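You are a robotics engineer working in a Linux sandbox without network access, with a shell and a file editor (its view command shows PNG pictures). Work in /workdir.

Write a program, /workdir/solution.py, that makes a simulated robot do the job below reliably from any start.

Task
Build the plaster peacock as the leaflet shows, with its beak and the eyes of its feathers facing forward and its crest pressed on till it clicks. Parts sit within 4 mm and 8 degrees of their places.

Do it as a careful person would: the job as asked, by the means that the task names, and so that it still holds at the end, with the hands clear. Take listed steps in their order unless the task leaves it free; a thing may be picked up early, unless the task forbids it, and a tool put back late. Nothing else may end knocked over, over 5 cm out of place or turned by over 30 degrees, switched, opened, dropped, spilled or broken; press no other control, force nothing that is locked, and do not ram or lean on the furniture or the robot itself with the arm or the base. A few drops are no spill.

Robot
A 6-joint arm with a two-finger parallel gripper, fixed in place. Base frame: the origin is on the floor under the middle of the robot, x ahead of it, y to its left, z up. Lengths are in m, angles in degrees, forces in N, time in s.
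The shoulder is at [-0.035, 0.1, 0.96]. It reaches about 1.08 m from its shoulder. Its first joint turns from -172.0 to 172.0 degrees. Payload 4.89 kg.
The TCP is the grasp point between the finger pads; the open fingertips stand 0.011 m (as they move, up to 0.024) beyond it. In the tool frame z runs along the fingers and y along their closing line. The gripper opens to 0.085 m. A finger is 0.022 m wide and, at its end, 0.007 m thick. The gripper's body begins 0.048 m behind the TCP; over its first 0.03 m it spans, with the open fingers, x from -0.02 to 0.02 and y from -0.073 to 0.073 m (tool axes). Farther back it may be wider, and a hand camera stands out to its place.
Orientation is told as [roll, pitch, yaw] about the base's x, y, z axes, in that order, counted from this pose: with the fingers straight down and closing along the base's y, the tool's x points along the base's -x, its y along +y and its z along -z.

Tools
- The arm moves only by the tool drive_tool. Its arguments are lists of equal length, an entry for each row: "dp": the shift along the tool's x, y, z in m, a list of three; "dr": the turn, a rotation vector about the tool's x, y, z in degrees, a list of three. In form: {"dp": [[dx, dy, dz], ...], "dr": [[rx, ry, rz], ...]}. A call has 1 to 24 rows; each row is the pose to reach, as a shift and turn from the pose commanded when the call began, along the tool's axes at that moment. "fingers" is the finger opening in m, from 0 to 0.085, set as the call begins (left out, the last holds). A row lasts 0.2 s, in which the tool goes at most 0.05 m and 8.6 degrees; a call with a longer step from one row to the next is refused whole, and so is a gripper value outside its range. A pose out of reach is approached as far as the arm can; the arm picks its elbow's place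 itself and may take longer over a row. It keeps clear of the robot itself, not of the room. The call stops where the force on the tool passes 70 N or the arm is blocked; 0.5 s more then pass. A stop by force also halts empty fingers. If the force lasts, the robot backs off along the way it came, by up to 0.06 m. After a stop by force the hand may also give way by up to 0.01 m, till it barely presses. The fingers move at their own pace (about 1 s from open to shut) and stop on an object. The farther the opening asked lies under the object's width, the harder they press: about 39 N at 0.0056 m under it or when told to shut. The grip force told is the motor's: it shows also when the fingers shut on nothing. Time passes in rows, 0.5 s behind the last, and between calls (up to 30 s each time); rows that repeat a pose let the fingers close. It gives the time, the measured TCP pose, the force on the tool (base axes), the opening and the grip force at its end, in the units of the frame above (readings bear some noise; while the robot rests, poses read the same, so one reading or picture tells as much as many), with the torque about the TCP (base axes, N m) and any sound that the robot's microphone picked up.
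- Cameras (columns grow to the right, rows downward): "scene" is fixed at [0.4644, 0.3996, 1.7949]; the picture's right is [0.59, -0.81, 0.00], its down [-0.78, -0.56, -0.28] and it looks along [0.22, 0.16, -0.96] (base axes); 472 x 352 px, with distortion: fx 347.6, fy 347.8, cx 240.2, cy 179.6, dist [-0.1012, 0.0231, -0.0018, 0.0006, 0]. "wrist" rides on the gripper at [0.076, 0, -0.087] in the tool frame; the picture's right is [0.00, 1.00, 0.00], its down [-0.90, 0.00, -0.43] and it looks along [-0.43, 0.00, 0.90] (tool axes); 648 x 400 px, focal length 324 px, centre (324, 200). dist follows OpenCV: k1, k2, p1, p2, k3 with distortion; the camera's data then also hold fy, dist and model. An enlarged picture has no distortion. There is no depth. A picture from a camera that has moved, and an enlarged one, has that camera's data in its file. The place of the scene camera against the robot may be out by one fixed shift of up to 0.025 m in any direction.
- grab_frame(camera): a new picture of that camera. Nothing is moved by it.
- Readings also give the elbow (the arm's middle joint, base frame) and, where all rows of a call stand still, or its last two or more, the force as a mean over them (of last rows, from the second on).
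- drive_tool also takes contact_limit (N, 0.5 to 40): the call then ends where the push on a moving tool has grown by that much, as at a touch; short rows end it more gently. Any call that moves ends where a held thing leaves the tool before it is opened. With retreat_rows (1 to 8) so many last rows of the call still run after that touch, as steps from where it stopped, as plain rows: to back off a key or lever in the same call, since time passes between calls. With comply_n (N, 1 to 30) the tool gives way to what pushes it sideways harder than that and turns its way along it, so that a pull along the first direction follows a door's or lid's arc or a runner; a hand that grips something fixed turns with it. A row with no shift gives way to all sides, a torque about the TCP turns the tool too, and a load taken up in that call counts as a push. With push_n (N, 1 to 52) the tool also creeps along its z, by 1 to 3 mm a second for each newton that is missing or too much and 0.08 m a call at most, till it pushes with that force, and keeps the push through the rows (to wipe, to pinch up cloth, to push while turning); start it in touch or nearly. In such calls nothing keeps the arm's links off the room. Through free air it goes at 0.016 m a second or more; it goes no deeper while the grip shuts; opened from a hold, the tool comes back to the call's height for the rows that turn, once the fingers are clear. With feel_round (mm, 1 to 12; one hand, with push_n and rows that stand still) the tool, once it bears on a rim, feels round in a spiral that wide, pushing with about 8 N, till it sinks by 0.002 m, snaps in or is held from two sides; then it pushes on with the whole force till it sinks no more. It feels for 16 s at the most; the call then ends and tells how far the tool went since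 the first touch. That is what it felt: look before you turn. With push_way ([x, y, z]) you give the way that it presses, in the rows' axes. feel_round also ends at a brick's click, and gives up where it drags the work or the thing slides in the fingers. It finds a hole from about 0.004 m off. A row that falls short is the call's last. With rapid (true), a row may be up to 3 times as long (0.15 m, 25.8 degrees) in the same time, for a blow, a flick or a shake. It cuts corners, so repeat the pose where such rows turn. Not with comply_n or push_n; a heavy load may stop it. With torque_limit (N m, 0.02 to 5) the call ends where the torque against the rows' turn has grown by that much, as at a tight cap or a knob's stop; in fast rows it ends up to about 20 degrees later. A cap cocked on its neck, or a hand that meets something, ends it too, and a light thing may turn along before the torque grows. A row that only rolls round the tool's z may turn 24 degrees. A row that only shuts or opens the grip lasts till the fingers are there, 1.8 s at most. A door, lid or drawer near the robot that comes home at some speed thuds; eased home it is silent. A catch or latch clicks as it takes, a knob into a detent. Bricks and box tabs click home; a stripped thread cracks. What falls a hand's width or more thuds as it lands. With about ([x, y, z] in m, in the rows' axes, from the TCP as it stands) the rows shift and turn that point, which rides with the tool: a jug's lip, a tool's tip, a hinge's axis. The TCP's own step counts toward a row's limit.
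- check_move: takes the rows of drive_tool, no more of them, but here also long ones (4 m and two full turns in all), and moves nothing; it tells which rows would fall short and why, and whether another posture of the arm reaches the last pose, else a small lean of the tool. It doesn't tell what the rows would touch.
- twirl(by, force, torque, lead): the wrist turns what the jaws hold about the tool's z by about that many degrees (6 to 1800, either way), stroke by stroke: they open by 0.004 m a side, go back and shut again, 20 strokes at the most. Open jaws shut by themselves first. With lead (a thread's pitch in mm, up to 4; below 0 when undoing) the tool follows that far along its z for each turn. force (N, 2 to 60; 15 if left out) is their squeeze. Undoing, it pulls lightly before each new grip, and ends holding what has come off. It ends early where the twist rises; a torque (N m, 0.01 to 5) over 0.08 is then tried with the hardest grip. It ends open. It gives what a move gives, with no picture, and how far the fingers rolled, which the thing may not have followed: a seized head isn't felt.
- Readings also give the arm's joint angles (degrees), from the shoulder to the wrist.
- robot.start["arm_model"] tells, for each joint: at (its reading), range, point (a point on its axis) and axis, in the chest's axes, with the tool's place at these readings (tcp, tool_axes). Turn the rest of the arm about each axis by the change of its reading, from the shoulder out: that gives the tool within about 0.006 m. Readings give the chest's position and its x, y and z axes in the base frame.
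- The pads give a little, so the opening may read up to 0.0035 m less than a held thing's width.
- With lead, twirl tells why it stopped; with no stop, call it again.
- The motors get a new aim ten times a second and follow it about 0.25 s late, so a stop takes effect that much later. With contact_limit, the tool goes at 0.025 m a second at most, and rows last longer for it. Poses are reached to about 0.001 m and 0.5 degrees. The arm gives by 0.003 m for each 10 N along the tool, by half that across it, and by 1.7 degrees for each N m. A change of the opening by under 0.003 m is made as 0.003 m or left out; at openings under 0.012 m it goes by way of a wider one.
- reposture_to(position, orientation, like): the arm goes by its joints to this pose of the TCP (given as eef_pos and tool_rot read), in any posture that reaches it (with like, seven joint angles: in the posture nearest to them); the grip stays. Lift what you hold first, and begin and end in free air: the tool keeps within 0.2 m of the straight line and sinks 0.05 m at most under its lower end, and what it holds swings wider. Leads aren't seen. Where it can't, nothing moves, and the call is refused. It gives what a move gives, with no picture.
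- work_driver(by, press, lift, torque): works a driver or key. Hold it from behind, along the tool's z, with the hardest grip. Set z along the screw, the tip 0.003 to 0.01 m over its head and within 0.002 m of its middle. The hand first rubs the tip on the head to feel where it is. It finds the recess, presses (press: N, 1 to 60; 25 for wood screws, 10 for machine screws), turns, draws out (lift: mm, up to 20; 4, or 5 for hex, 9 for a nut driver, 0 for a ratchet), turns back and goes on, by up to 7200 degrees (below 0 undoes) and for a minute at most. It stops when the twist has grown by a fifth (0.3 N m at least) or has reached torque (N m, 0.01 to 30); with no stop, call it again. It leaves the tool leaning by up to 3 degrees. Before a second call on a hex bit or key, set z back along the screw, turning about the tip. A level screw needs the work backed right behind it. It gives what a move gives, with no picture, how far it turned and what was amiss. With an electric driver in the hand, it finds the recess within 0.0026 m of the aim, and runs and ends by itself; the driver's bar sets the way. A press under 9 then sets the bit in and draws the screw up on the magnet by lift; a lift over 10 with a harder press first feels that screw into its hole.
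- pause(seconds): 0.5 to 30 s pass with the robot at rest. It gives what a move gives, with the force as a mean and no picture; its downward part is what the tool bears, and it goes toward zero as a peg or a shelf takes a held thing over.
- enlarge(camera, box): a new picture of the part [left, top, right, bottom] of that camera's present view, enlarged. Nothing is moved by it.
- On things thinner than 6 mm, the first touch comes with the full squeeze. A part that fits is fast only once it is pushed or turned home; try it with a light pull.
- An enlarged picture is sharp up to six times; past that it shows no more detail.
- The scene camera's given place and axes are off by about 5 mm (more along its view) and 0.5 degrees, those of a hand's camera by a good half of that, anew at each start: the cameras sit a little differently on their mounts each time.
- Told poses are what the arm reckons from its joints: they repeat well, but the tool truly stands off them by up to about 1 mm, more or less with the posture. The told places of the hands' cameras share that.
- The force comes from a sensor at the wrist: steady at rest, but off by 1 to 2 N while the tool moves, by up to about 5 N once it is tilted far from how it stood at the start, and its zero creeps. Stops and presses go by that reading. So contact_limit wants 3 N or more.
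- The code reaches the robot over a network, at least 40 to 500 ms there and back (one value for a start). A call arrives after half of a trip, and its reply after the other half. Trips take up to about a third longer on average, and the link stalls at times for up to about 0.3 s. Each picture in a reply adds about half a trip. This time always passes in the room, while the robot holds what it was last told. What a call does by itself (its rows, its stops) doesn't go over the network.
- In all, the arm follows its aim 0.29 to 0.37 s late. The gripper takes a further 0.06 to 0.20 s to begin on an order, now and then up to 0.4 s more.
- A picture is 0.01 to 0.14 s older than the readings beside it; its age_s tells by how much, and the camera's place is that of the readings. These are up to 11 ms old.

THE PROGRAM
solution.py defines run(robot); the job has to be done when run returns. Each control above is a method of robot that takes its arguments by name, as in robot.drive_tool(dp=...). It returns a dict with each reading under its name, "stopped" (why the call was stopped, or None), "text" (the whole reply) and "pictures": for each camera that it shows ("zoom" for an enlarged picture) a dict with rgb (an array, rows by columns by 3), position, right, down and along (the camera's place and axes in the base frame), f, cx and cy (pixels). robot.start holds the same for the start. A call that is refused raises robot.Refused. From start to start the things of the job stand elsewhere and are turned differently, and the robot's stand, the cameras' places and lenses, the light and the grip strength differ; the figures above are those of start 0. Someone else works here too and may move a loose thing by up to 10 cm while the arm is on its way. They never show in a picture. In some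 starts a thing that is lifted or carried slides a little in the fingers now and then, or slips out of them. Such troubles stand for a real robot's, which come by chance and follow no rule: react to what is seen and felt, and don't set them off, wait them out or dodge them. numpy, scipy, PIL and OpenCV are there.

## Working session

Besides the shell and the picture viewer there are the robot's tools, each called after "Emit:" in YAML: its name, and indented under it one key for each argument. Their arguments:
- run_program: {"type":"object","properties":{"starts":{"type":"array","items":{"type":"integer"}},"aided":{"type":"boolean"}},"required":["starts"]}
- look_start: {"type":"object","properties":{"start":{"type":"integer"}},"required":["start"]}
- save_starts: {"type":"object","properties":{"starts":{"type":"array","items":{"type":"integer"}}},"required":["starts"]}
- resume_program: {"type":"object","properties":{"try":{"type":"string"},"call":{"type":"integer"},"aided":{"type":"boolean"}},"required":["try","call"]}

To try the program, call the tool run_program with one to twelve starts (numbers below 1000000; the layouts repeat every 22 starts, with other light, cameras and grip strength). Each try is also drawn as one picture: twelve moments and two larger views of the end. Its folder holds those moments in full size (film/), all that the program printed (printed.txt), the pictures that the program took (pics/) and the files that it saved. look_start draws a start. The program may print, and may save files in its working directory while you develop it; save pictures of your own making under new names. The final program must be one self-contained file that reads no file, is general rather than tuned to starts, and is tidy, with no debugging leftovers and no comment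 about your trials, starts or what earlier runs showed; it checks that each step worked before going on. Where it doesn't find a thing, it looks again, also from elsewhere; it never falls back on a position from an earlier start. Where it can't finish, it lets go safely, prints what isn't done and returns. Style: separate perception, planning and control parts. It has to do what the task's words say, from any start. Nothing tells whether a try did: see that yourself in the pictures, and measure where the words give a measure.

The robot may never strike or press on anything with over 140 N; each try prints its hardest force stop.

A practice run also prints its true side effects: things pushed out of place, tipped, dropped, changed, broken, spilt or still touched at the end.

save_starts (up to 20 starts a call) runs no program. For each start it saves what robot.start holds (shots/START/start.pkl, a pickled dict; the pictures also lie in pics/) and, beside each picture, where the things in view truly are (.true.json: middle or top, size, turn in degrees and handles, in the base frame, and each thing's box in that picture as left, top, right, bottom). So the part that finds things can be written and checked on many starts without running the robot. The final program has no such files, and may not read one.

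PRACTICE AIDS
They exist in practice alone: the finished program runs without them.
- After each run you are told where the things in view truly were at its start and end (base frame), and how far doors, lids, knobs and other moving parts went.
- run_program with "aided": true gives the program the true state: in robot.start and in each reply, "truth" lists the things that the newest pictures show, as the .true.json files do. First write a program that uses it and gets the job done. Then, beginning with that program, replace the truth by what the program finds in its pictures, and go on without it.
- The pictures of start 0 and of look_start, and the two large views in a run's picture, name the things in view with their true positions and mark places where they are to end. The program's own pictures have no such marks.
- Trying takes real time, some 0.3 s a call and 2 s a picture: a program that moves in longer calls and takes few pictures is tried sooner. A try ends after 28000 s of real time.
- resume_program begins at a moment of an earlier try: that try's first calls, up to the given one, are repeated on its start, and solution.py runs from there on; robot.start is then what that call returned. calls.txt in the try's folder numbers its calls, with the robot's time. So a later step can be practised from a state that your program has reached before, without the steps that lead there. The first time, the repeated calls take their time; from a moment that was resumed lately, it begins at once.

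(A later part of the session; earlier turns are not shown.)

Emit:
run_program:
  starts: [255,257,258,259,261,262,263,267]
  aided: true

```text
start 255: the program ran to its end; ended at 958 s after 466 calls; force stops 0; side effects: none; picture: runs/036_start255/film.png
truly, at the start (base frame, m): peacock plinth middle [0.504, 0.593, 0.788], turned 53.0 degrees; peacock body middle [0.245, 0.672, 0.761], turned 18.0 degrees; peacock neck middle [0.75, 0.269, 0.784], turned -110.0 degrees; green tail feather middle [0.328, 0.76, 0.81], turned -66.0 degrees; yellow tail feather middle [0.672, 0.394, 0.81], turned -21.0 degrees; pink tail feather middle [0.279, 0.87, 0.81], turned -66.0 degrees; purple tail feather middle [0.728, 0.373, 0.81], turned -21.0 degrees; pink tail feather middle [0.616, 0.416, 0.81], turned -21.0 degrees; yellow tail feather middle [0.352, 0.705, 0.81], turned -66.0 degrees; green tail feather middle [0.304, 0.815, 0.81], turned -66.0 degrees; peacock crest middle [0.902, 0.508, 0.749], turned 162.0 degrees
truly, at the end (base frame, m): peacock plinth middle [0.521, 0.605, 0.788], turned 108.0 degrees; peacock body middle [0.532, 0.608, 0.784], turned 109.0 degrees; peacock neck middle [0.548, 0.614, 0.832], turned 109.0 degrees; green tail feather middle [0.508, 0.509, 0.821], turned 108.0 degrees; yellow tail feather middle [0.502, 0.53, 0.848], turned 108.0 degrees; pink tail feather middle [0.493, 0.557, 0.866], turned 108.0 degrees; purple tail feather middle [0.479, 0.59, 0.872], turned 108.0 degrees; pink tail feather middle [0.47, 0.625, 0.866], turned 108.0 degrees; yellow tail feather middle [0.461, 0.653, 0.848], turned 108.0 degrees; green tail feather middle [0.455, 0.674, 0.821], turned 108.0 degrees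; peacock crest middle [0.542, 0.612, 0.879], turned 121.0 degrees
The peacock is built.

start 257: the program ran to its end; ended at 837 s after 383 calls; force stops 0; side effects: none; picture: runs/036_start257/film.png
truly, at the start (base frame, m): peacock plinth middle [0.519, 0.585, 0.788], turned 70.0 degrees; peacock body middle [0.612, 0.397, 0.761], turned -13.0 degrees; peacock neck middle [0.562, 0.32, 0.784], turned -84.0 degrees; green tail feather middle [0.277, 0.698, 0.81], turned -78.0 degrees; yellow tail feather middle [0.754, 0.416, 0.81], turned -40.0 degrees; pink tail feather middle [0.252, 0.815, 0.81], turned -78.0 degrees; purple tail feather middle [0.8, 0.377, 0.81], turned -40.0 degrees; pink tail feather middle [0.707, 0.454, 0.81], turned -40.0 degrees; yellow tail feather middle [0.29, 0.639, 0.81], turned -78.0 degrees; green tail feather middle [0.264, 0.756, 0.81], turned -78.0 degrees; peacock crest middle [0.632, 0.265, 0.749], turned -85.0 degrees
truly, at the end (base frame, m): peacock plinth middle [0.491, 0.557, 0.788], turned 91.0 degrees; peacock body middle [0.503, 0.557, 0.784], turned 92.0 degrees; peacock neck middle [0.52, 0.558, 0.832], turned 92.0 degrees; green tail feather middle [0.449, 0.47, 0.821], turned 91.0 degrees; yellow tail feather middle [0.449, 0.491, 0.848], turned 91.0 degrees; pink tail feather middle [0.449, 0.52, 0.866], turned 91.0 degrees; purple tail feather middle [0.448, 0.557, 0.872], turned 91.0 degrees; pink tail feather middle [0.448, 0.592, 0.866], turned 91.0 degrees; yellow tail feather middle [0.448, 0.621, 0.848], turned 91.0 degrees; green tail feather middle [0.448, 0.643, 0.821], turned 91.0 degrees; peacock crest middle [0.514, 0.558, 0.879], turned -23.0 degrees
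The peacock is built.

start 258: the program ran to its end; ended at 781 s after 393 calls; force stops 0; side effects: none; picture: runs/036_start258/film.png
truly, at the start (base frame, m): peacock plinth middle [0.541, 0.62, 0.788], turned 55.0 degrees; peacock body middle [0.253, 0.725, 0.761], turned -165.0 degrees; peacock neck middle [0.828, 0.453, 0.784], turned 36.0 degrees; green tail feather middle [0.373, 0.788, 0.81], turned -32.0 degrees; yellow tail feather middle [0.762, 0.374, 0.81], turned -28.0 degrees; pink tail feather middle [0.271, 0.851, 0.81], turned -32.0 degrees; purple tail feather middle [0.815, 0.346, 0.81], turned -28.0 degrees; pink tail feather middle [0.709, 0.402, 0.81], turned -28.0 degrees; yellow tail feather middle [0.424, 0.757, 0.81], turned -32.0 degrees; green tail feather middle [0.322, 0.82, 0.81], turned -32.0 degrees; peacock crest middle [0.512, 0.413, 0.749], turned -75.0 degrees
truly, at the end (base frame, m): peacock plinth middle [0.51, 0.561, 0.788], turned 95.0 degrees; peacock body middle [0.521, 0.562, 0.784], turned 95.0 degrees; peacock neck middle [0.538, 0.563, 0.832], turned 95.0 degrees; green tail feather middle [0.46, 0.644, 0.821], turned 95.0 degrees; yellow tail feather middle [0.474, 0.493, 0.848], turned 95.0 degrees; pink tail feather middle [0.471, 0.522, 0.866], turned 95.0 degrees; purple tail feather middle [0.47, 0.558, 0.872], turned 95.0 degrees; pink tail feather middle [0.465, 0.593, 0.866], turned 95.0 degrees; yellow tail feather middle [0.462, 0.622, 0.848], turned 95.0 degrees; green tail feather middle [0.476, 0.471, 0.821], turned 95.0 degrees; peacock crest middle [0.532, 0.563, 0.879], turned -55.0 degrees
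The peacock is built.

start 259: the program ran to its end; ended at 750 s after 382 calls; force stops 0; side effects: none; picture: runs/036_start259/film.png
truly, at the start (base frame, m): peacock plinth middle [0.555, 0.551, 0.788], turned 33.0 degrees; peacock body middle [0.285, 0.698, 0.761], turned 30.0 degrees; peacock neck middle [0.75, 0.522, 0.784], turned -69.0 degrees; green tail feather middle [0.406, 0.788, 0.81], turned -49.0 degrees; yellow tail feather middle [0.737, 0.344, 0.81], turned -64.0 degrees; pink tail feather middle [0.328, 0.879, 0.81], turned -49.0 degrees; purple tail feather middle [0.763, 0.29, 0.81], turned -64.0 degrees; pink tail feather middle [0.711, 0.398, 0.81], turned -64.0 degrees; yellow tail feather middle [0.445, 0.743, 0.81], turned -49.0 degrees; green tail feather middle [0.367, 0.834, 0.81], turned -49.0 degrees; peacock crest middle [0.622, 0.317, 0.749], turned 168.0 degrees; drying block middle [0.724, 0.371, 0.755], turned -64.0 degrees
truly, at the end (base frame, m): peacock plinth middle [0.528, 0.519, 0.788], turned -6.0 degrees; peacock body middle [0.527, 0.508, 0.784], turned -6.0 degrees; peacock neck middle [0.526, 0.491, 0.832], turned -5.0 degrees; green tail feather middle [0.447, 0.571, 0.821], turned -6.0 degrees; yellow tail feather middle [0.597, 0.555, 0.848], turned -6.0 degrees; pink tail feather middle [0.568, 0.557, 0.866], turned -6.0 degrees; purple tail feather middle [0.533, 0.561, 0.872], turned -6.0 degrees; pink tail feather middle [0.497, 0.565, 0.866], turned -6.0 degrees; yellow tail feather middle [0.468, 0.568, 0.848], turned -6.0 degrees; green tail feather middle [0.619, 0.552, 0.821], turned -6.0 degrees; peacock crest middle [0.526, 0.497, 0.879], turned 164.0 degrees
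The peacock is built.

start 261: the program ran to its end; ended at 751 s after 357 calls; force stops 0; side effects: none; picture: runs/036_start261/film.png
truly, at the start (base frame, m): peacock plinth middle [0.618, 0.511, 0.788], turned -127.0 degrees; peacock body middle [0.507, 0.368, 0.761], turned 3.0 degrees; peacock neck middle [0.393, 0.427, 0.784], turned 3.0 degrees; green tail feather middle [0.392, 0.713, 0.81], turned -62.0 degrees; yellow tail feather middle [0.735, 0.234, 0.81], turned -35.0 degrees; pink tail feather middle [0.334, 0.818, 0.81], turned -62.0 degrees; purple tail feather middle [0.785, 0.2, 0.81], turned -35.0 degrees; pink tail feather middle [0.686, 0.268, 0.81], turned -35.0 degrees; yellow tail feather middle [0.42, 0.66, 0.81], turned -62.0 degrees; green tail feather middle [0.363, 0.766, 0.81], turned -62.0 degrees; peacock crest middle [0.785, 0.51, 0.749], turned -41.0 degrees; drying block middle [0.377, 0.739, 0.755], turned -62.0 degrees
truly, at the end (base frame, m): peacock plinth middle [0.56, 0.512, 0.788], turned -177.0 degrees; peacock body middle [0.559, 0.523, 0.784], turned -176.0 degrees; peacock neck middle [0.558, 0.54, 0.832], turned -176.0 degrees; green tail feather middle [0.648, 0.475, 0.821], turned -177.0 degrees; yellow tail feather middle [0.627, 0.473, 0.848], turned -177.0 degrees; pink tail feather middle [0.598, 0.471, 0.866], turned -177.0 degrees; purple tail feather middle [0.562, 0.47, 0.872], turned -177.0 degrees; pink tail feather middle [0.526, 0.468, 0.866], turned -177.0 degrees; yellow tail feather middle [0.497, 0.467, 0.848], turned -177.0 degrees; green tail feather middle [0.476, 0.465, 0.821], turned -177.0 degrees; peacock crest middle [0.559, 0.534, 0.879], turned -7.0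 degrees
The peacock is built.

start 262: the program ran to its end; ended at 1040 s after 452 calls; force stops 0; side effects: none; picture: runs/036_start262/film.png
truly, at the start (base frame, m): peacock plinth middle [0.54, 0.655, 0.788], turned 52.0 degrees; peacock body middle [0.507, 0.849, 0.761], turned -171.0 degrees; peacock neck middle [0.505, 0.48, 0.784], turned -160.0 degrees; green tail feather middle [0.346, 0.827, 0.81], turned -26.0 degrees; yellow tail feather middle [0.761, 0.462, 0.81], turned -45.0 degrees; pink tail feather middle [0.238, 0.88, 0.81], turned -26.0 degrees; purple tail feather middle [0.803, 0.42, 0.81], turned -45.0 degrees; pink tail feather middle [0.718, 0.504, 0.81], turned -45.0 degrees; yellow tail feather middle [0.4, 0.801, 0.81], turned -26.0 degrees; green tail feather middle [0.292, 0.853, 0.81], turned -26.0 degrees; peacock crest middle [0.715, 0.37, 0.749], turned 147.0 degrees
truly, at the end (base frame, m): peacock plinth middle [0.465, 0.612, 0.788], turned 102.0 degrees; peacock body middle [0.476, 0.615, 0.784], turned 102.0 degrees; peacock neck middle [0.493, 0.618, 0.832], turned 102.0 degrees; green tail feather middle [0.441, 0.519, 0.821], turned 102.0 degrees; yellow tail feather middle [0.436, 0.54, 0.848], turned 102.0 degrees; pink tail feather middle [0.431, 0.569, 0.866], turned 102.0 degrees; purple tail feather middle [0.424, 0.604, 0.872], turned 102.0 degrees; pink tail feather middle [0.416, 0.639, 0.866], turned 102.0 degrees; yellow tail feather middle [0.411, 0.668, 0.848], turned 102.0 degrees; green tail feather middle [0.406, 0.688, 0.821], turned 102.0 degrees; peacock crest middle [0.487, 0.617, 0.879], turned 71.0 degrees
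The body has been moved.
The neck has been moved.
The peacock is built.

start 263: the program ran to its end; ended at 780 s after 448 calls; force stops 0; side effects: pk feather4 is still touched; picture: runs/036_start263/film.png
truly, at the start (base frame, m): peacock plinth middle [0.454, 0.628, 0.788], turned -149.0 degrees; peacock body middle [0.168, 0.762, 0.761], turned -98.0 degrees; peacock neck middle [0.75, 0.269, 0.784], turned -50.0 degrees; green tail feather middle [0.307, 0.835, 0.81], turned -32.0 degrees; yellow tail feather middle [0.717, 0.499, 0.81], turned -32.0 degrees; pink tail feather middle [0.205, 0.898, 0.81], turned -32.0 degrees; purple tail feather middle [0.768, 0.467, 0.81], turned -32.0 degrees; pink tail feather middle [0.666, 0.53, 0.81], turned -32.0 degrees; yellow tail feather middle [0.358, 0.803, 0.81], turned -32.0 degrees; green tail feather middle [0.256, 0.867, 0.81], turned -32.0 degrees; peacock crest middle [0.511, 0.399, 0.749], turned 0.0 degrees
truly, at the end (base frame, m): peacock plinth middle [0.438, 0.613, 0.788], turned -169.0 degrees; peacock body middle [0.168, 0.762, 0.761], turned -98.0 degrees; peacock neck middle [0.75, 0.269, 0.784], turned -50.0 degrees; green tail feather middle [0.362, 0.555, 0.821], turned -169.0 degrees; yellow tail feather middle [0.717, 0.499, 0.81], turned -32.0 degrees; pink tail feather middle [0.205, 0.898, 0.81], turned -32.0 degrees; purple tail feather middle [0.768, 0.467, 0.81], turned -32.0 degrees; pink tail feather middle [0.498, 0.285, 1.178], turned 52.0 degrees; yellow tail feather middle [0.358, 0.803, 0.81], turned -32.0 degrees; green tail feather middle [0.597, 0.575, 0.774], turned -122.0 degrees; peacock crest middle [0.511, 0.399, 0.749], turned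 0.0 degrees
Trouble: the green feather is not to be seen in the block.
Trouble: the green feather is hard to make out in the fingers.
Trouble: the green feather is not to be seen in the block.
Trouble: the pink feather does not find its seat.
Trouble: the pink feather does not find its seat.
Trouble: the pink feather does not find its seat.
Trouble: the pink feather did not meet the table.
Trouble: the pink feather did not meet the table.
Not done: green feather, yellow feather, pink feather, purple feather, body, neck, crest.

start 267: the program ran to its end; ended at 680 s after 330 calls; force stops 0; side effects: none; picture: runs/036_start267/film.png
truly, at the start (base frame, m): peacock plinth middle [0.46, 0.601, 0.788], turned -45.0 degrees; peacock body middle [0.435, 0.433, 0.761], turned -113.0 degrees; peacock neck middle [0.572, 0.376, 0.784], turned -83.0 degrees; green tail feather middle [0.353, 0.842, 0.81], turned -20.0 degrees; yellow tail feather middle [0.751, 0.474, 0.81], turned -37.0 degrees; pink tail feather middle [0.24, 0.884, 0.81], turned -20.0 degrees; purple tail feather middle [0.799, 0.438, 0.81], turned -37.0 degrees; pink tail feather middle [0.703, 0.51, 0.81], turned -37.0 degrees; yellow tail feather middle [0.409, 0.822, 0.81], turned -20.0 degrees; green tail feather middle [0.297, 0.863, 0.81], turned -20.0 degrees; peacock crest middle [0.54, 0.427, 0.749], turned -114.0 degrees; drying block middle [0.727, 0.492, 0.755], turned -37.0 degrees
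truly, at the end (base frame, m): peacock plinth middle [0.46, 0.601, 0.788], turned -45.0 degrees; peacock body middle [0.451, 0.593, 0.784], turned -45.0 degrees; peacock neck middle [0.44, 0.581, 0.832], turned -44.0 degrees; green tail feather middle [0.551, 0.57, 0.821], turned -45.0 degrees; yellow tail feather middle [0.536, 0.585, 0.848], turned -45.0 degrees; pink tail feather middle [0.515, 0.606, 0.866], turned -45.0 degrees; purple tail feather middle [0.49, 0.631, 0.872], turned -45.0 degrees; pink tail feather middle [0.464, 0.656, 0.866], turned -45.0 degrees; yellow tail feather middle [0.443, 0.677, 0.848], turned -45.0 degrees; green tail feather middle [0.428, 0.692, 0.821], turned -45.0 degrees; peacock crest middle [0.444, 0.586, 0.879], turned 23.0 degrees
The body has been moved.
The peacock is built.
```

```bash
cd /workdir && cut -c1-210 runs/036_start263/debug.txt | head -150
```

```text
   0 c0 STOCK
  17 c6     #[0, 1, 2] on_table leaflet 0.51/411 [10.8  1.3  0.5 -0.1  0.1  2.8] 
  22 c7     SHORT sweep 15 [-1.6  1.9  0.7 -0.  -0.1 -0.6] [ 43.7  28.2  87.6 120.3  89.  -12. ]
  88 c34   missing [] blocks 2 corr [-0.4 -3.  -2.1  0.  -0.3 -0.1]
  98 c34 SLIDE [ 453.7  628.4  739.2   -0.    -0.  -149.2] [ 438.7  613.4  739.2   -0.    -0.  -169.2]
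 116 c38     #[21] on_table plinth 0.91/208 [ 0.3 -0.  -0.   0.  -0.1 -0. ]  TRUE [-0.2  0.6  0.7] tilt 0/0.1
 125 c42   close_on plinth cost 0.00 tool [   0.    41.8   80.    -0.     0.  -180. ] w 22.0/22.4 sq 19
 149 c51     #[22, 23] on_table plinth 0.95/369 [-0.1  1.1 -0.   0.1  0.2  0. ]  TRUE [ 0.3 -0.   0.7] tilt 0/0.2
 149 c51 TAKE green feather 2 [307.3 834.2 809.3]
 156 c54     #[24] on_table block 1.00/94 [-0.6 -0.3 -0.   0.   0.   0.1]  TRUE [-0.5  0.2  0.8] tilt 0/0.0
 157 c55     #[25] in_block green feather 0.94/53 [ 0.  -0.1  0.   0.  -0.   0.3]  TRUE [0.1 0.8 0.8] tilt 0/0.0
 166 c59   close_on green feather cost 0.00 tool [   0.    -0.3   94.    -0.     0.  -180. ] w 8.1/8.7 sq 19
 172 c61     #[26] fit_held green feather 0.90/81 [ 1.3 -0.5  0.1 -0.  -0.7 -0.3]  TRUE [0.4 0.4 0.4] tilt 0/0.7
 172 c61 PUT green feather 2
 206 c67     #[28] fit_held green feather 0.91/81 [-0.2 -0.1 -0.  -0.1  0.1  0.1]  TRUE [-0.1  0.6  0.7] tilt 61/60.3
 206 c67     #[27] on_table plinth 0.92/184 [-0.8 -0.3  0.3  0.1  0.1  0. ]  TRUE [1.2 0.4 0.4] tilt 0/0.2
 210 c68     nose 4 False off [ 0.   0.1 30.8 -0.1  0.2  0.1] F [-1.7  0.1 -1.5] sq 18
 212 c69     #[29] fit_held green feather 0.94/81 [-0.1  0.  -0.   0.   0.   0.1]  TRUE [-0.   0.   0.6] tilt 61/60.3
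 212 c69     #[29] on_table plinth 0.96/84 [ 0.3 -0.  -0.  -0.1  0.   0.1]  TRUE [1.  0.2 0.8] tilt 0/0.1
 214 c70     nose 4 False off [ 0.4  0.2 27.2  0.4 -0.2 -0.1] F [-1.2 -0.2 -1.2] sq 18
 227 c72     nose 5 True off [-0.  -0.7  0.8 -0.3  0.  -0.2] F [-1.4 -0.3 -0.7] sq 18
 230 c73     nose 7 True off [ 0.2 -0.2  0.6 -0.3  0.  -0.2] F [-1.5 -0.4 -0.5] sq 18
 256 c83     #[30, 31] on_table plinth 0.92/292 [ 1.1  0.2  0.1 -0.2  0.1  0.2]  TRUE [-0.1 -0.2  0.7] tilt 0/0.2
 256 c83     #[30, 31] fit_seated green feather 0.96/422 [-0.1  0.5  0.8  0.1  2.7 -0.9]  TRUE [-1.3 -0.4 -0.6] tilt 63/62.8
 256 c83 TAKE green feather 1 [255.6 866.1 809.2]
 263 c86     #[32] on_table block 0.99/103 [ 0.  -0.1  0.1  0.  -0.1  0. ]  TRUE [-0.5  0.3  0.6] tilt 0/0.1
 264 c87     #[33] in_block green feather 1.00/45 [-0.  -0.   0.  -0.1 -0.   0.1]  TRUE [-0.1  1.   0.7] tilt 0/0.1
 271 c91   close_on green feather cost 0.03 tool [  0.   -0.3  94.   15.7  -0.  179.3] w 8.1/8.7 sq 18
 278 c93     #[34] fit_held green feather 0.67/49 [  4.4  -0.4 -11.8  -0.1  -3.6   0.5]  TRUE [ 0.6  0.1 12.2] tilt 0/3.8
 278 c93 PUT green feather 1
 307 c99     #[36] fit_held green feather 0.62/55 [-0.7 -0.1  0.  -0.1  0.3  0. ]  TRUE [-0.  -0.2 11.6] tilt 4/0.5
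 307 c99     #[35] on_table block 0.96/104 [-0.7 -0.4  0.   0.   0.  -0.1]  TRUE [-0.  -0.4  0.7] tilt 0/0.0
 312 c100     nose 4 False off [-0.5  0.  27.5  0.1  0.  -0.2] F [-0.9 -0.5  0.4] sq 18
 315 c101     #[37] fit_held green feather 0.58/53 [-0.  0.  0.  0.  0. -0.]  TRUE [-0.1  0.7 11.2] tilt 3/0.1
 315 c101     #[37] on_table block 0.98/42 [ 0.1  0.5  0.  -0.   0.  -0.3]  TRUE [-0.1 -0.9  0.7] tilt 0/0.0
 320 c102     nose 4 False off [-0.4  0.2 22.4  0.1  0.   0. ] F [-0.4 -0.8  0.7] sq 19
 326 c103     nose 5 True off [-0.2  0.3  8.9  0.1  0.   0. ] F [-0.2 -0.4  1.2] sq 19
 331 c104     nose 7 True off [-0.3  0.2  8.9  0.1  0.1  0. ] F [-0.5 -0.5  1.3] sq 18
 356 c112   #39 recognise green feather 0.89 at [618.8 627.1 743.7] yaw 47 up 0.00
 362 c114   #40 recognise green feather 0.94 at [618.7 627.2 743.7] yaw 46 up 0.00
 379 c119   #42 recognise green feather 0.89 at [618.4 627.2 743.9] yaw 46 up 0.00
 386 c121 TROUBLE the green feather is not to be seen in the block
 386 c121 STOCK
 396 c125     #[44, 45] on_table plinth 0.93/344 [-0.6 -0.2  0.1  0.1  0.2 -0.3]  TRUE [0.3 0.2 0.6] tilt 0/0.2
 404 c129     #[46, 47] on_table plinth 0.91/296 [ 0.6  0.1  0.6 -0.1  0.   0.2]  TRUE [-0.1  0.   0.1] tilt 0/0.1
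 405 c129     #[46, 47] fit_seated green feather 1.00/422 [-0.5  0.1  0.8  0.1  2.8 -0.8]  TRUE [-0.4  0.3 -0.9] tilt 63/62.8
 423 c137   #53 recognise green feather 0.91 at [620.  628.  743.6] yaw 47 up 0.00
 443 c146     #[48, 57, 60] on_table block 0.78/300 [ 0.5 -0.   0.1  0.1  0.   0. ] 
 443 c146     #[48, 57, 60] on_table block 0.94/270 [ 0.1 -0.3  0.1  0.1 -0.   0. ] 
 443 c146   missing [] blocks 2 corr [-0.4 -3.  -2.1  0.  -0.3 -0.1]
 444 c146 TAKE green feather 1 [620.  628.  743.6]
 459 c152     #[62] on_table green feather 0.90/163 [-2.6 -0.3  0.6 -0.1  0.6  0.2]  TRUE [ 0.6 -0.2 -0.5] tilt 90/90.1
 467 c156   close_on green feather cost 2.84 tool [  0.  -21.5  98.9  39.  -39.   83.7] w 40.9/40.8 sq 17
 476 c158     #[63] fit_held green feather 0.35/20 [ 0.  45.6 12.3 28.4 -0.   0.1]  TRUE [  0.2 -17.4   4.1] tilt 90/61.7
 476 c158 PUT green feather 1
 507 c164     #[65] fit_held green feather 0.60/20 [-0.   0.4  0.   0.1  0.   0.2]  TRUE [  0.4 -16.8   4. ] tilt 28/0.3
 507 c164     #[64] on_table block 0.92/92 [-0.  -0.3  0.   0.   0.  -0.2]  TRUE [-0.2 -0.3  0.7] tilt 0/0.0
 512 c165     nose 4 False off [ 0.  -0.2 27.1 -0.  -0.1 -0. ] F [-1.   1.2  0.4] sq 18
 515 c166     #[66] fit_held green feather 0.30/20 [ 0.  -0.  -0.1  0.4 -0.  -0. ]  TRUE [  0.4 -16.5   3.8] tilt 28/0.4
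 515 c166 TROUBLE the green feather is hard to make out in the fingers
 520 c167     nose 12 False off [-0.1 -0.3 45.  -0.  -0.1 -0. ] F [-0.6  0.9 -0.6] sq 17
 520 c167 STOCK
 539 c171     #[67, 68] on_table plinth 0.93/328 [-0.3  0.5  0.1  0.1  0.1 -0.4]  TRUE [ 0.1 -0.3  0.7] tilt 0/0.1
 554 c175     #[69, 70] on_table plinth 0.89/311 [ 0.5 -0.9  1.   0.1 -0.1  0.3]  TRUE [-0.2  0.6 -0.3] tilt 0/0.2
 554 c175     #[69, 70] fit_seated green feather 1.00/441 [-0.9 -0.2  0.5 -0.2  3.1 -0.8]  TRUE [ 0.2  1.  -0.9] tilt 63/63.0
 575 c181   #74 recognise yellow feather 0.63 at [357.7 803.1 809.3] yaw -19 up 1.00
 609 c193     #[71, 79, 84] on_table block 0.79/270 [ 0.1  0.   0.   0.1  0.  -0. ] 
 609 c193     #[71, 79, 84] on_table block 0.91/278 [0.4 1.  0.2 0.1 0.  0.3] 
 609 c193   missing [] blocks 2 corr [-0.4 -3.  -2.1  0.  -0.3 -0.1]
 609 c193 PUT green feather 1
 623 c196     #[86] fit_held green feather 0.55/20 [-0.   0.1  0.  -0.1  0.   0. ]  TRUE [  0.  -17.6   4.1] tilt 29/0.4
 623 c196     #[85] on_table block 0.93/92 [-0.6 -0.8  0.1  0.  -0.   0.2]  TRUE [ 0.  -0.5  0.7] tilt 0/0.0
 629 c197     nose 4 False off [-0.6  0.7 27.4  0.1  0.2  0.1] F [-0.5  1.   0.4] sq 17
 632 c198     #[87] fit_held green feather 0.35/20 [ 0.   0.  -0.1  0.5 -0.  -0. ]  TRUE [ -0.1 -17.1   3.6] tilt 28/0.6
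 632 c198     #[87] on_table block 0.90/21 [ 0.5  0.5  0.  -0.   0.  -0.3]  TRUE [-0.4 -1.   0.7] tilt 0/0.0
 637 c199     nose 4 False off [ 0.4  0.2 22.5  0.1  0.  -0.2] F [-0.8  0.9  0.2] sq 18
 647 c201     nose 5 False off [ 0.   0.2 -5.9  0.1  0.  -0.2] F [-0.9  0.7  0.4] sq 18
 650 c202     nose 7 False off [-0.5  0.  -9.2  0.1  0.  -0.2] F [-0.9  0.7 -0.1] sq 18
 713 c225 TROUBLE the green feather is not to be seen in the block
 713 c225 STOCK
 724 c229     #[96, 97] on_table plinth 0.95/334 [-1.1  0.5 -0.2  0.   0.2 -0.2]  TRUE [0.5 0.1 1. ] tilt 0/0.3
 732 c233     #[98, 99] on_table plinth 0.90/297 [ 1.  -0.9  1.  -0.  -0.   0.2]  TRUE [-0.2  0.9 -0.3] tilt 0/0.0
 732 c233     #[98, 99] fit_seated green feather 1.00/422 [-0.5  0.1  0.5  0.2  2.6 -0.8]  TRUE [ 0.1  1.3 -0.8] tilt 63/62.6
 774 c252   #114 recognise green feather 0.60 at [598.8 593.  754.2] yaw 138 up 0.18
 797 c259   #[115, 116, 117] FALLEN green feather 0.89 from [590.4 577.1 774.4] at [596.4 575.2 774.3] yaw -122 up [-0. -1. -0.]  TRUE [ 0.3  0.3 -0.2] tilt 90/90.5
 797 c259     #[100, 109, 113] on_table block 0.76/297 [-0.2  0.2  0.1  0.1  0.   0.1] 
 797 c259     #[100, 109, 113] on_table block 0.92/242 [ 0.2  0.1  0.1  0.1  0.  -0.1] 
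 797 c259   missing [] blocks 2 corr [-0.4 -3.  -2.1  0.  -0.3 -0.1]
 800 c259 TAKE pink feather 0 [667.5 530.  809.4]
 815 c262     #[118] on_table block 0.97/97 [-1.1 -0.7  0.   0.  -0.   0.2]  TRUE [ 0.5 -0.4  0.7] tilt 0/0.0
 816 c263     #[119] in_block pink feather 0.94/52 [ 0.  -0.3  0.  -0.1 -0.   0.2]  TRUE [-0.   0.1  0.8] tilt 0/0.1
 825 c267   close_on pink feather cost 0.00 tool [   0.    -0.3   94.    -0.     0.  -180. ] w 8.1/8.7 sq 18
 833 c269     #[120] fit_held pink feather 0.91/81 [ 1.9 -0.4  0.1  0.  -1.   0.2]  TRUE [0.3 0.7 0.5] tilt 0/0.9
 833 c269 PUT pink feather 0
 840 c272     #[122] fit_held pink feather 0.94/81 [ 0.1  0.   0.   0.  -0.1 -0.1]  TRUE [0.1 0.1 0.9] tilt 1/0.2
 840 c272     #[121] on_table block 0.98/58 [-0.3 -0.2  0.   0.  -0.   0. ]  TRUE [ 0.8 -0.3  0.7] tilt 0/0.0
 844 c273     nose 4 True off [ 0.5 -0.9 28.  -0.2 -0.   0.2] F [0.1 0.3 1. ] sq 19
 846 c274     #[123] fit_held pink feather 0.95/78 [ 0.  -0.1  0.  -0.1 -0.  -0. ]  TRUE [0.2 0.4 0.8] tilt 1/0.2
 846 c274     #[123] on_table block 1.00/34 [-0.  -0.1  0.   0.   0.   0. ]  TRUE [ 0.8 -0.1  0.7] tilt 0/0.0
 849 c275     nose 4 True off [ 0.4 -0.9 27.9 -0.2 -0.1  0.2] F [-0.1  0.7  1.6] sq 19
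 852 c276     nose 5 True off [ 0.6 -1.  27.9 -0.2 -0.1  0.2] F [0.3 0.7 1.3] sq 19
 855 c277     nose 8 False off [ 0.5 -0.8 24.7 -0.2 -0.1  0.2] F [0.1 0.4 0. ] sq 19
 857 c278     #[124] fit_held pink feather 0.56/75 [-0.  -0.   0.  -0.   0.   0.1]  TRUE [0.2 0.3 9. ] tilt 1/0.3
 857 c278     #[124] on_table block 1.00/36 [-0.   0.1  0.  -0.   0.  -0.1]  TRUE [ 0.8 -0.3  0.7] tilt 0/0.0
 859 c279     nose 4 False off [ 0.1  0.  23.1  0.1  0.  -0.1] F [ 0.1  0.3 -0.1] sq 19
 863 c280     nose 5 True off [-0.1  0.2 20.   0.1  0.  -0.1] F [-0.2  0.2  1.3] sq 19
 866 c281     nose 8 False off [ 0.1  0.  24.6  0.1  0.  -0.1] F [-0.5  0.3 -0.2] sq 18
 868 c282     #[125] fit_held pink feather 0.56/75 [ 0.  -0.1  0.  -0.  -0.  -0. ]  TRUE [-0.1  0.5  9.1] tilt 1/0.0
 868 c282     #[125] on_table block 0.98/50 [ 0.1 -0.1  0.   0.   0.  -0. ]  TRUE [ 0.7 -0.2  0.7] tilt 0/0.0
 871 c283     nose 4 False off [ 0.8  0.1 23.4 -0.1  0.  -0.1] F [-0.5  0.4 -0.2] sq 19
 876 c284     nose 5 True off [ 1.1  0.3 19.9  0.   0.  -0.1] F [-0.2  0.5  1.2] sq 19
 879 c285     nose 8 False off [ 0.9  0.2 25.   0.   0.  -0.1] F [-0.   0.4 -0.4] sq 19
 881 c286     #[126] fit_held pink feather 0.59/75 [-0.  0. -0.  0.  0. -0.]  TRUE [-0.2  0.8  8.7] tilt 1/0.0
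 881 c286     #[126] on_table block 1.00/36 [-0.  -0.1  0.   0.   0.  -0. ]  TRUE [ 0.7 -0.1  0.7] tilt 0/0.0
 884 c287     nose 4 False off [-0.8  0.4 23.  -0.1  0.  -0.1] F [ 0.  -0.2 -0.3] sq 19
 888 c288     nose 5 True off [-1.2  0.5 20.2  0.   0.  -0.1] F [-0.5  0.6  1. ] sq 18
 891 c289     nose 8 False off [-1.3  0.5 24.7  0.   0.  -0.1] F [-0.6  0.4 -0.1] sq 18
 893 c290     #[127] fit_held pink feather 0.57/75 [-0.  0.  0. -0. -0. -0.]  TRUE [-0.1  0.4  9. ] tilt 1/0.0
 893 c290     #[127] on_table block 0.98/50 [-0.   0.1  0.  -0.   0.  -0.1]  TRUE [ 0.7 -0.3  0.7] tilt 0/0.0
 897 c291     nose 4 False off [ 0.3  0.6 23.  -0.1  0.   0.5] F [-0.5  0.5 -0.3] sq 19
 901 c292     nose 5 True off [ 0.   1.7 19.8  0.   0.   0.5] F [-0.2  0.5  1.1] sq 18
 905 c293     nose 8 False off [ 0.2  1.2 24.9 -0.1  0.   0.5] F [0.1 0.3 0. ] sq 19
 906 c294     #[128] fit_held pink feather 0.63/75 [-0.   0.1 -0.   0.   0.   0.1]  TRUE [0.  0.3 8.8] tilt 1/0.1
 906 c294     #[128] on_table block 0.98/50 [ 0.1 -0.2  0.   0.   0.   0.1]  TRUE [ 0.5 -0.1  0.7] tilt 0/0.0
 910 c295     nose 4 False off [-0.3 -1.3 23.5 -0.1  0.  -0. ] F [-0.3  0.4 -0. ] sq 19
 914 c296     nose 5 True off [-0.1 -1.3 19.9  0.   0.  -0. ] F [-0.5  0.5  1.1] sq 19
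 917 c297     nose 8 False off [ 0.1 -1.5 25.2 -0.1  0.  -0. ] F [ 0.   0.4 -0.5] sq 18
 919 c298     #[129] fit_held pink feather 0.57/75 [-0.   0.1  0.   0.   0.   0. ]  TRUE [0.8 0.2 8.5] tilt 1/0.0
 919 c298     #[129] on_table block 0.98/47 [ 0. -0.  0.  0.  0. -0.]  TRUE [ 0.5 -0.1  0.7] tilt 0/0.0
 921 c299     nose 4 False off [ 2.3  0.4 22.9 -0.   0.  -0. ] F [-0.3  0.1 -0. ] sq 18
 925 c300     nose 5 True off [ 2.4  0.8 20.2  0.1  0.  -0. ] F [-0.1  0.8  1.4] sq 18
 928 c301     nose 8 False off [ 2.5  0.6 24.7 -0.   0.  -0. ] F [ 0.1  0.4 -0.2] sq 18
 929 c302     #[130] fit_held pink feather 0.51/75 [ 0. -0. -0. -0. -0.  0.]  TRUE [0.3 0.6 9. ] tilt 1/0.0
 929 c302     #[130] on_table block 1.00/35 [-0.  0.  0. -0.  0. -0.]  TRUE [ 0.5 -0.1  0.7] tilt 0/0.0
 932 c303     nose 4 False off [-3.1 -0.6 22.8 -0.   0.   0. ] F [0.3 0.3 0.1] sq 18
 936 c304     nose 5 True off [-2.9 -0.3 20.1  0.1  0.   0. ] F [-0.1  0.4  1.3] sq 19
 939 c305     nose 8 False off [-2.9 -0.7 24.4 -0.   0.   0. ] F [-0.   0.2 -0.3] sq 19
 941 c306     #[131] fit_held pink feather 0.68/75 [-0.  -0.   0.  -0.  -0.   0.1]  TRUE [0.4 0.9 9.3] tilt 1/0.1
 941 c306     #[131] on_table block 0.98/48 [-0. -0.  0.  0.  0.  0.]  TRUE [ 0.6 -0.   0.7] tilt 0/0.0
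 945 c307     nose 4 False off [ 2.6 -1.1 22.7  0.1 -0.3 -0.3] F [-0.5 -0.1  0.1] sq 19
 949 c308     nose 5 True off [ 2.7 -1.  19.7  0.1 -0.3 -0.2] F [0.  0.5 1.1] sq 18
 951 c309     nose 8 False off [ 3.  -1.2 24.7  0.1 -0.3 -0.2] F [ 0.1  0.3 -0.2] sq 19
 953 c310     #[132] fit_held pink feather 0.52/75 [-0.  0. -0.  0.  0. -0.]  TRUE [0.4 0.4 9. ] tilt 1/0.3
 953 c310     #[132] on_table block 0.97/36 [-0.   0.1  0.  -0.   0.  -0. ]  TRUE [ 0.6 -0.2  0.7] tilt 0/0.0
 957 c311     nose 4 False off [-2.1  1.4 23.2 -0.   0.2 -0.2] F [ 0.   0.1 -0.2] sq 19
 962 c312     nose 5 True off [-1.8  1.4 20.2 -0.   0.2  0.1] F [-0.1  0.1  1.2] sq 18
 965 c313     nose 8 False off [-2.1  1.1 24.6 -0.   0.2  0.1] F [-0.2 -0.1 -0.4] sq 19
 965 c313 TROUBLE the pink feather does not find its seat
 969 c314     nose 12 False off [-2.4  0.9 45.9 -0.   0.2  0.1] F [-0.1  0.4 -0.6] sq 19
 969 c314 STOCK
```

```bash
cd /workdir && cat src/e_control.py src/f_rig.py src/g_scout.py
```

```text
# ============================================================================
# Control: the arm, the fingers and the hand's camera
# ============================================================================

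SQUEEZE = 3.3 * MM
HOLDING, FIRM = 4.0, 12.0


class Arm:
    """Moves the tool. Rows are counted from the measured pose, so each call also takes up what the last one lacked."""

    def __init__(self, robot):
        self.robot, self.correction, self.clicked = robot, np.eye(4), False
        self.note(robot.start)
        self.mount = inverse(self.pose) @ told_camera(robot.start["pictures"]["wrist"])

    def note(self, reply):
        axes = Rotation.from_euler("xyz", reply["tool_rot"], degrees=True).as_matrix() * (-1, 1, -1)
        self.pose, self.width = rigid(axes, reply["eef_pos"]), reply["gripper_width"]
        self.squeeze, self.force = reply["finger_force"], np.array(reply.get("mean force", reply["force"]))
        self.clicked |= bool(re.search("heard:.*(snap|click)", reply["text"]))
        return reply["stopped"]

    def follow(self, poses, **options):
        """Runs through the poses, a row for each; returns why it was stopped, or None."""
        for first in range(0, len(poses), 22):
            steps = np.array([untwist(inverse(self.pose) @ pose) for pose in poses[first:first + 22]])
            try:
                stopped = self.note(self.robot.drive_tool(dp=steps[:, :3].tolist(), dr=steps[:, 3:].tolist(), **options))
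            except self.robot.Refused as refusal:
                raise Trouble(f"a move was refused: {refusal}") from refusal
            if stopped:
                return stopped
        return None

    def line(self, goal, stride=15 * MM, **options):
        far, angle = gap(self.pose, goal)
        count = int(max(far / stride, angle / 4)) + 1
        return self.follow([between(self.pose, goal, row / count) for row in range(1, count + 1)] + [goal], **options)

    def sweep(self, postures):
        """Goes by the joints through the postures, halting at each."""
        for posture in postures:
            start = joints_for(self.pose, 30)
            if abs(posture - start).max() < 0.5:
                continue
            rows = joint_rows(start, posture, 36 * MM)
            rows = [(start + rows[0]) / 2, *rows[:-1], posture - (rows[0] - start) / 3, posture, posture]
            stopped = self.follow([tool_at(joints) for joints in rows])
            if not stopped and gap(self.pose, tool_at(posture))[0] > 4 * MM:
                stopped = self.line(tool_at(posture))
            if stopped:
                raise Trouble(f"the arm was held up: {stopped}")
            if gap(self.pose, tool_at(posture))[0] > 10 * MM:
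                raise NoWay("the arm fell short of a pose")

    def fingers(self, opening):
        self.note(self.robot.drive_tool(dp=[[0, 0, 0]] * 2, dr=[[0, 0, 0]] * 2, fingers=opening))

    def pinch(self, width):
        """Grips gently enough for plaster; the fingers are told to shut only where they are too weak for that."""
        for opening in (width - SQUEEZE, width - 2 * SQUEEZE):
            self.fingers(opening)
            if self.squeeze > FIRM:
                return
        if self.width > opening + SQUEEZE:
            self.fingers(width + 3 * SQUEEZE)
            self.fingers(0.0)

    def picture(self, points=None, box=(0, 0, 648, 400)):
        """A picture of the hand's camera, enlarged to the points if some are given."""
        if points is not None:
            local = moved(inverse(self.pose @ self.mount @ self.correction), points)
            flat = np.clip((324, 200) + 324 * local[:, :2] / np.maximum(local[:, 2:], 0.02), 0, (648, 400))
            half = np.clip(((np.ptp(flat, axis=0) + 12) / (648, 400)).max(), 1 / 6, 1) * np.array([324, 200])
            middle = np.clip((flat.min(0) + flat.max(0)) / 2, half, (648, 400) - half)
            box = (*(middle - half), *(middle + half))
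        data = self.robot.enlarge(camera="wrist", box=[int(round(edge)) for edge in box])["pictures"]["zoom"]
        hand = Thing(hand_kind(round(self.width, 3)), self.pose)
        return Picture(data, self.pose @ self.mount, self.correction, hand)


class Rig:
    """The arm among the things, and the thing that it holds."""

    def __init__(self, robot):
        self.arm, self.world = Arm(robot), World()
        self.held = self.grip = None

    def track(self):
        """Moves the held thing along with the tool; it is given up for lost when the pads press on nothing."""
        if self.held and (self.arm.squeeze < HOLDING or self.arm.width < 3 * MM):
            lost, self.held = self.held, None
            self.world.things.remove(lost)
            raise Trouble(f"the {lost} has slipped out of the fingers")
        if self.held:
            self.held.pose = self.arm.pose @ inverse(self.grip.tool)

    def adopt(self, pose):
        """Takes note that the held thing has come to this pose between the pads."""
        self.held.pose, self.grip = pose, self.grip.with_tool(inverse(pose) @ self.arm.pose)

    def go(self, tool, opening=None):
        """Travels to a pose on a free path; empty fingers may take a new opening on the way."""
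        load = self.held and (self.held.kind, inverse(self.grip.tool))
        room = Room(self.world.without(self.held), self.world.level)
        path = Path(room, self.arm.pose, tool, max(opening or 0, self.arm.width), load)
        if load:
            path.keep_low(self.world.table)
        if opening and abs(opening - self.arm.width) > 3 * MM:
            self.arm.fingers(opening)
        try:
            self.arm.sweep(path.postures[1:])
        finally:
            self.track()

    def nose(self, tool, stride, limit):
        """Goes straight to a pose; tells whether it touched something with `limit` newtons on the way."""
        touched = self.arm.line(tool, stride, contact_limit=limit)
        self.track()
        return bool(touched)

    def look(self, points=None):
        picture = self.arm.picture(points)
        if self.held:
            picture.load = {self.held: copy.copy(self.held)}
        return picture

    def looks(self, poses, points, count):
        """Pictures of the points from the first few poses that it can get to; the camera looks past a held thing."""
        nod = CAMERA @ turn("x", -15 if self.held else 0) @ inverse(CAMERA)
        return [self.look(points) for _ in itertools.islice(self.views(pose @ nod for pose in poses), count)]

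    def views(self, poses):
        """Goes to each of the poses that it can get to."""
        for pose in poses:
            try:
                self.go(pose, None if self.held else WIDEST)
            except NoWay:
                continue
            yield pose


# ============================================================================
# The job: looking for things
# ============================================================================

WANTED = {kind: len(step.places) for kind in (PINK, PURPLE, YELLOW, GREEN, BODY, NECK, CREST)
          for step in STEPS if step.kind is kind}
SURE, FAIR, SEEN = 0.72, 0.62, 0.45


class Scout:
    """Takes the hand's camera round and keeps the world up to date."""

    def __init__(self, rig):
        self.rig, self.world, self.azimuth = rig, rig.world, 0.0

    def first_look(self, scene):
        """Finds the plinth, the table and the leaflet, beginning in the direction that the scene camera watches."""
        world = self.world
        world.level = SHOULDER[2] - 0.22
        middle = Picture(scene, told_camera(scene)).on_level(np.array(scene["rgb"].shape[1::-1]) / 2, world.level)
        plinth, pictures = self.search_plinth(heading(middle - SHOULDER))
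        world.things, world.level = [plinth], plinth.pose[2, 3]
        self.azimuth = heading(plinth.middle - SHOULDER)
        leaflet = find_leaflet(world, pictures, map_table(world, pictures))
        if not leaflet:
            pictures += self.overview(self.azimuth + 8)
            leaflet = find_leaflet(world, pictures, map_table(world, pictures))
        world.things += [leaflet] if leaflet else []
        pictures = self.fan_pictures(5, 0.05)
        self.rig.arm.correction = calibrate(plinth, pictures, world.things)
        world.level = plinth.pose[2, 3]
        if len(pictures) < 3 or any(Match(*Edges(plinth, picture, world.things, MM).counts(plinth.pose)).share < SEEN
                                    for picture in pictures):
            world.things = []
            raise Trouble("the pictures of the plinth do not agree")

    def overview(self, azimuth):
        return [self.rig.look() for _ in self.rig.views(overviews(azimuth, self.world.level))]

    def search_plinth(self, azimuth):
        for offset in (0, 10, 45, -45, 90, -90):
            pictures = self.overview(azimuth + offset)
            plinth = find_plinth(pictures)
            if plinth:
                return plinth, pictures
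        raise Trouble("the plinth is not to be seen")

    def fan_pictures(self, count, size):
        fan = moved(self.world.one_of(PLINTH).pose, PLINTH.painted_centre)
        return self.rig.looks(calibration_views(fan), fan + box_corners([-size] * 3, [size] * 3), count)

    def refit(self, thing, pictures, reaches, spread):
        """Corrects the pose of something loose, if the pictures show it near there."""
        trial = Thing(thing.kind, thing.pose)
        if self.world.stands(thing):
            trial.pose = standing(*thing.pose[:2, 3], self.world.level + thing.kind.foot, heading(thing.pose[:, 0]))
        match = on_table(trial, pictures, self.world.without(thing), np.array(reaches) * MM, spread * MM)
        if match.share > SEEN:
            self.world.put(thing, trial.pose)
        return match

    def locate_plinth(self):
        plinth = self.world.one_of(PLINTH)

        def share():
            pictures = self.fan_pictures(2, 0.08)
            return self.refit(plinth, pictures, (20, 12, 8, 5, 3, 1.5, 1), 15).share if pictures else 0.0

        if share() < 0.55:
            found = self.search_plinth(self.azimuth)[0]
            self.world.put(plinth, standing(*found.pose[:2, 3], self.world.level, heading(found.pose[:, 0])))
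            if share() < SEEN:
                raise Trouble("the plinth's place is unclear")

    def missing(self):
        return [kind for kind, count in WANTED.items() if len(self.world.all_of(kind)) < count]

    def survey(self):
        """Finds all loose parts anew, and the drying blocks under the feathers."""
        world, rig, pictures, puzzles, visited = self.world, self.rig, [], [], []
        poses = [*overviews(self.azimuth, world.level)][::-1] + [*close_views(self.azimuth, world.level)]
        for _ in rig.views(poses):
            pictures.append(rig.look())
            if len(pictures) == 1:
                world.things = [thing for thing in world.things if thing.kind not in WANTED or thing is rig.held
                                or world.built_in(thing)]
            for kind in self.missing():
                for point in sightings(pictures[-1], kind, world)[:4]:
                    thing = kind in self.missing() and self.examine(kind, point)
                    world.things += [thing] if thing else []
                    puzzles += [] if thing else [(kind, point, pictures[-1])]
            while len(pictures) >= 3 and puzzles:
                kind, point, picture = puzzles.pop(0)
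                if (kind in self.missing() and any(math.dist(point, other) < 0.01 for other in sightings(picture, kind, world))
                        and sum(other is kind and math.dist(point, there) < 0.06 for other, there in visited) < 2):
                    visited.append((kind, point))
                    world.things += filter(None, [self.go_round(kind, point, len(visited))])
            if len(pictures) >= 3 and not self.missing():
                break
        for block in world.all_of(BLOCK):
            if self.refit(block, pictures[:3], (8, 4, 3), 8).share < 0.55:
                world.things.remove(block)
        seat_in_blocks(world, pictures, rig.held)
        map_table(world, pictures)

    def examine(self, kind, point):
        """The thing of this kind that a closer picture shows round a point, resting by itself; or None."""
        world = self.world
        closer = self.rig.look(point + box_corners([-kind.radius] * 3, [kind.radius] * 3))
        thing, score = recognise(kind, closer, point, world.level, world.things)
        bearers = [other for other in world.things if other.kind is PLINTH or other.kind is BLOCK and not block_seat(world, thing)]
        return thing if score > SURE and Room(bearers, world.level).round_thing(kind, thing.pose) > 4 * MM else None

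    def go_round(self, kind, point, turn_number):
        """The thing of this kind that pictures from several sides show near a point, however it lies; or None."""
        window = point + box_corners([-kind.radius - 0.02] * 3, [kind.radius + 0.03] * 3)
        pictures = self.rig.looks(side_views(point, 25 * (turn_number % 2)), window, 3)
        if len(pictures) < 2:
            return None
        thing, score = recognise_fallen(kind, pictures, point, self.world.things)
        return thing if score > FAIR else None

    def glance(self, picture):
        """Looks for small parts that have been moved near the hand; tells whether there are any."""
        world, changed = self.world, False
        for thing in world.without(self.rig.held):
            if thing.kind in (BODY, NECK, CREST) and not thing.seat:
                for point in sightings(picture, thing.kind, world)[:2]:
                    found = (np.linalg.norm((point - self.rig.arm.pose[:3, 3])[:2]) < 0.2
                             and self.examine(thing.kind, point))
                    if found and np.linalg.norm(found.middle - thing.middle) > 4 * MM:
                        print(f"The {thing} has been moved.")
                        thing.pose, changed = found.pose, True
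                        break
        return changed

    def confirm(self, thing, picture):
        """Corrects the pose of a thing from a near picture, which has to show it about there."""
        if thing.seat:
            trial, others = copy.copy(thing), self.world.without(thing)
            if thing.seat.host.kind is BLOCK:
                match = in_block(trial, [picture], others)
            else:
                match = fit_seated(trial, [picture], others, [thing.pose, thing.home()])
            self.world.put(thing, trial.pose if match.share > SEEN else thing.pose)
        elif thing.kind in WANTED:
            point, match = thing.middle, self.refit(thing, [picture], (6, 3, 1.5, 1, 0.6), 5)
            if match.share < SURE:
                found, score = recognise(thing.kind, picture, point, self.world.level, self.world.without(thing))
                if score > SURE and not block_seat(self.world, found):
                    return self.world.put(thing, found.pose)
        else:
            match = self.refit(thing, [picture], (4, 2, 1, 0.6), 1)
        if match.share < SEEN and match.expected > 30:
            raise Trouble(f"the {thing} is not where it was")

    def gauge(self, picture, known=True, firm=False):
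        """Finds how the held thing sits between the pads."""
        rig = self.rig
        match = fit_held(rig.held, rig.arm.pose @ rig.grip.touch, picture, self.world.things, known, firm)
        if match.share < 0.33:
            rig.track()
            raise Trouble(f"the {rig.held} is hard to make out in the fingers")
        rig.adopt(rig.held.pose)

    def review(self, feather):
        """Finds how a feather has come to lean in a block."""
        world = self.world
        for _ in self.rig.views(face_views(feather, feather.middle)):
            picture = self.rig.look(feather.window(25 * MM))
            found, score = recognise(feather.kind, picture, feather.middle, world.level, world.without(feather))
            if score > SURE and gap(found.pose, feather.pose)[1] < 25:
                feather.pose = found.pose
                return
        raise Trouble(f"the {feather} is not to be seen in the block")

    def inspect(self, parts):
        """Looks built-in parts over. Those that are gone are forgotten; those that sit badly count as not done."""
        plinth = self.world.one_of(PLINTH)
        window = np.vstack([thing.window() for thing in parts] + [moved(plinth.pose, PLINTH.pieces[0].points)])
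        pictures = self.rig.looks(face_views(plinth, moved(plinth.pose, (0, 0.02, 0.11))), window, 2)
        if not pictures or self.refit(plinth, pictures, (4, 2, 1, 1), 3).share < SEEN:
            raise Trouble("the plinth is not where it was")
        for thing in parts:
            if thing in self.world.things:
                self.judge(thing, pictures)

    def judge(self, thing, pictures):
        world, seat, tried = self.world, thing.seat, []
        yaws = {"feather": (0, 180), "body": (0, 180), "neck": (0, 90, 180, 270), "crest": (0,)}[thing.kind.name]
        for yaw in yaws:
            thing.seat = Seat(seat.host, seat.place @ turn("z", yaw), seat.depth) if yaw else seat
            guesses = [thing.home() @ shift(z=height) for height in np.linspace(0, seat.depth, 5)]
            match = fit_seated(thing, pictures, world.things, guesses)
            tried.append((match.evidence - 15 * bool(yaw), match, thing.seat, thing.pose))
        _, match, thing.seat, thing.pose = max(tried, key=lambda result: result[0])
        off = inverse(thing.home()) @ thing.pose
        allowed = 5.5 * MM if thing.kind is CREST and not self.rig.arm.clicked else 3.5 * MM
        if match.share < SEEN:
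            print(f"The {thing} is no longer in its seat.")
            world.things = world.without(thing, *world.riders(thing))
        elif thing.seat is not seat or np.linalg.norm(off[:3, 3]) > allowed or lean(off[:3, 2]) > 7:
            print(f"The {thing} does not sit right.")
            thing.seat = Seat(seat.host, thing.seat.place.copy(), seat.depth)
```

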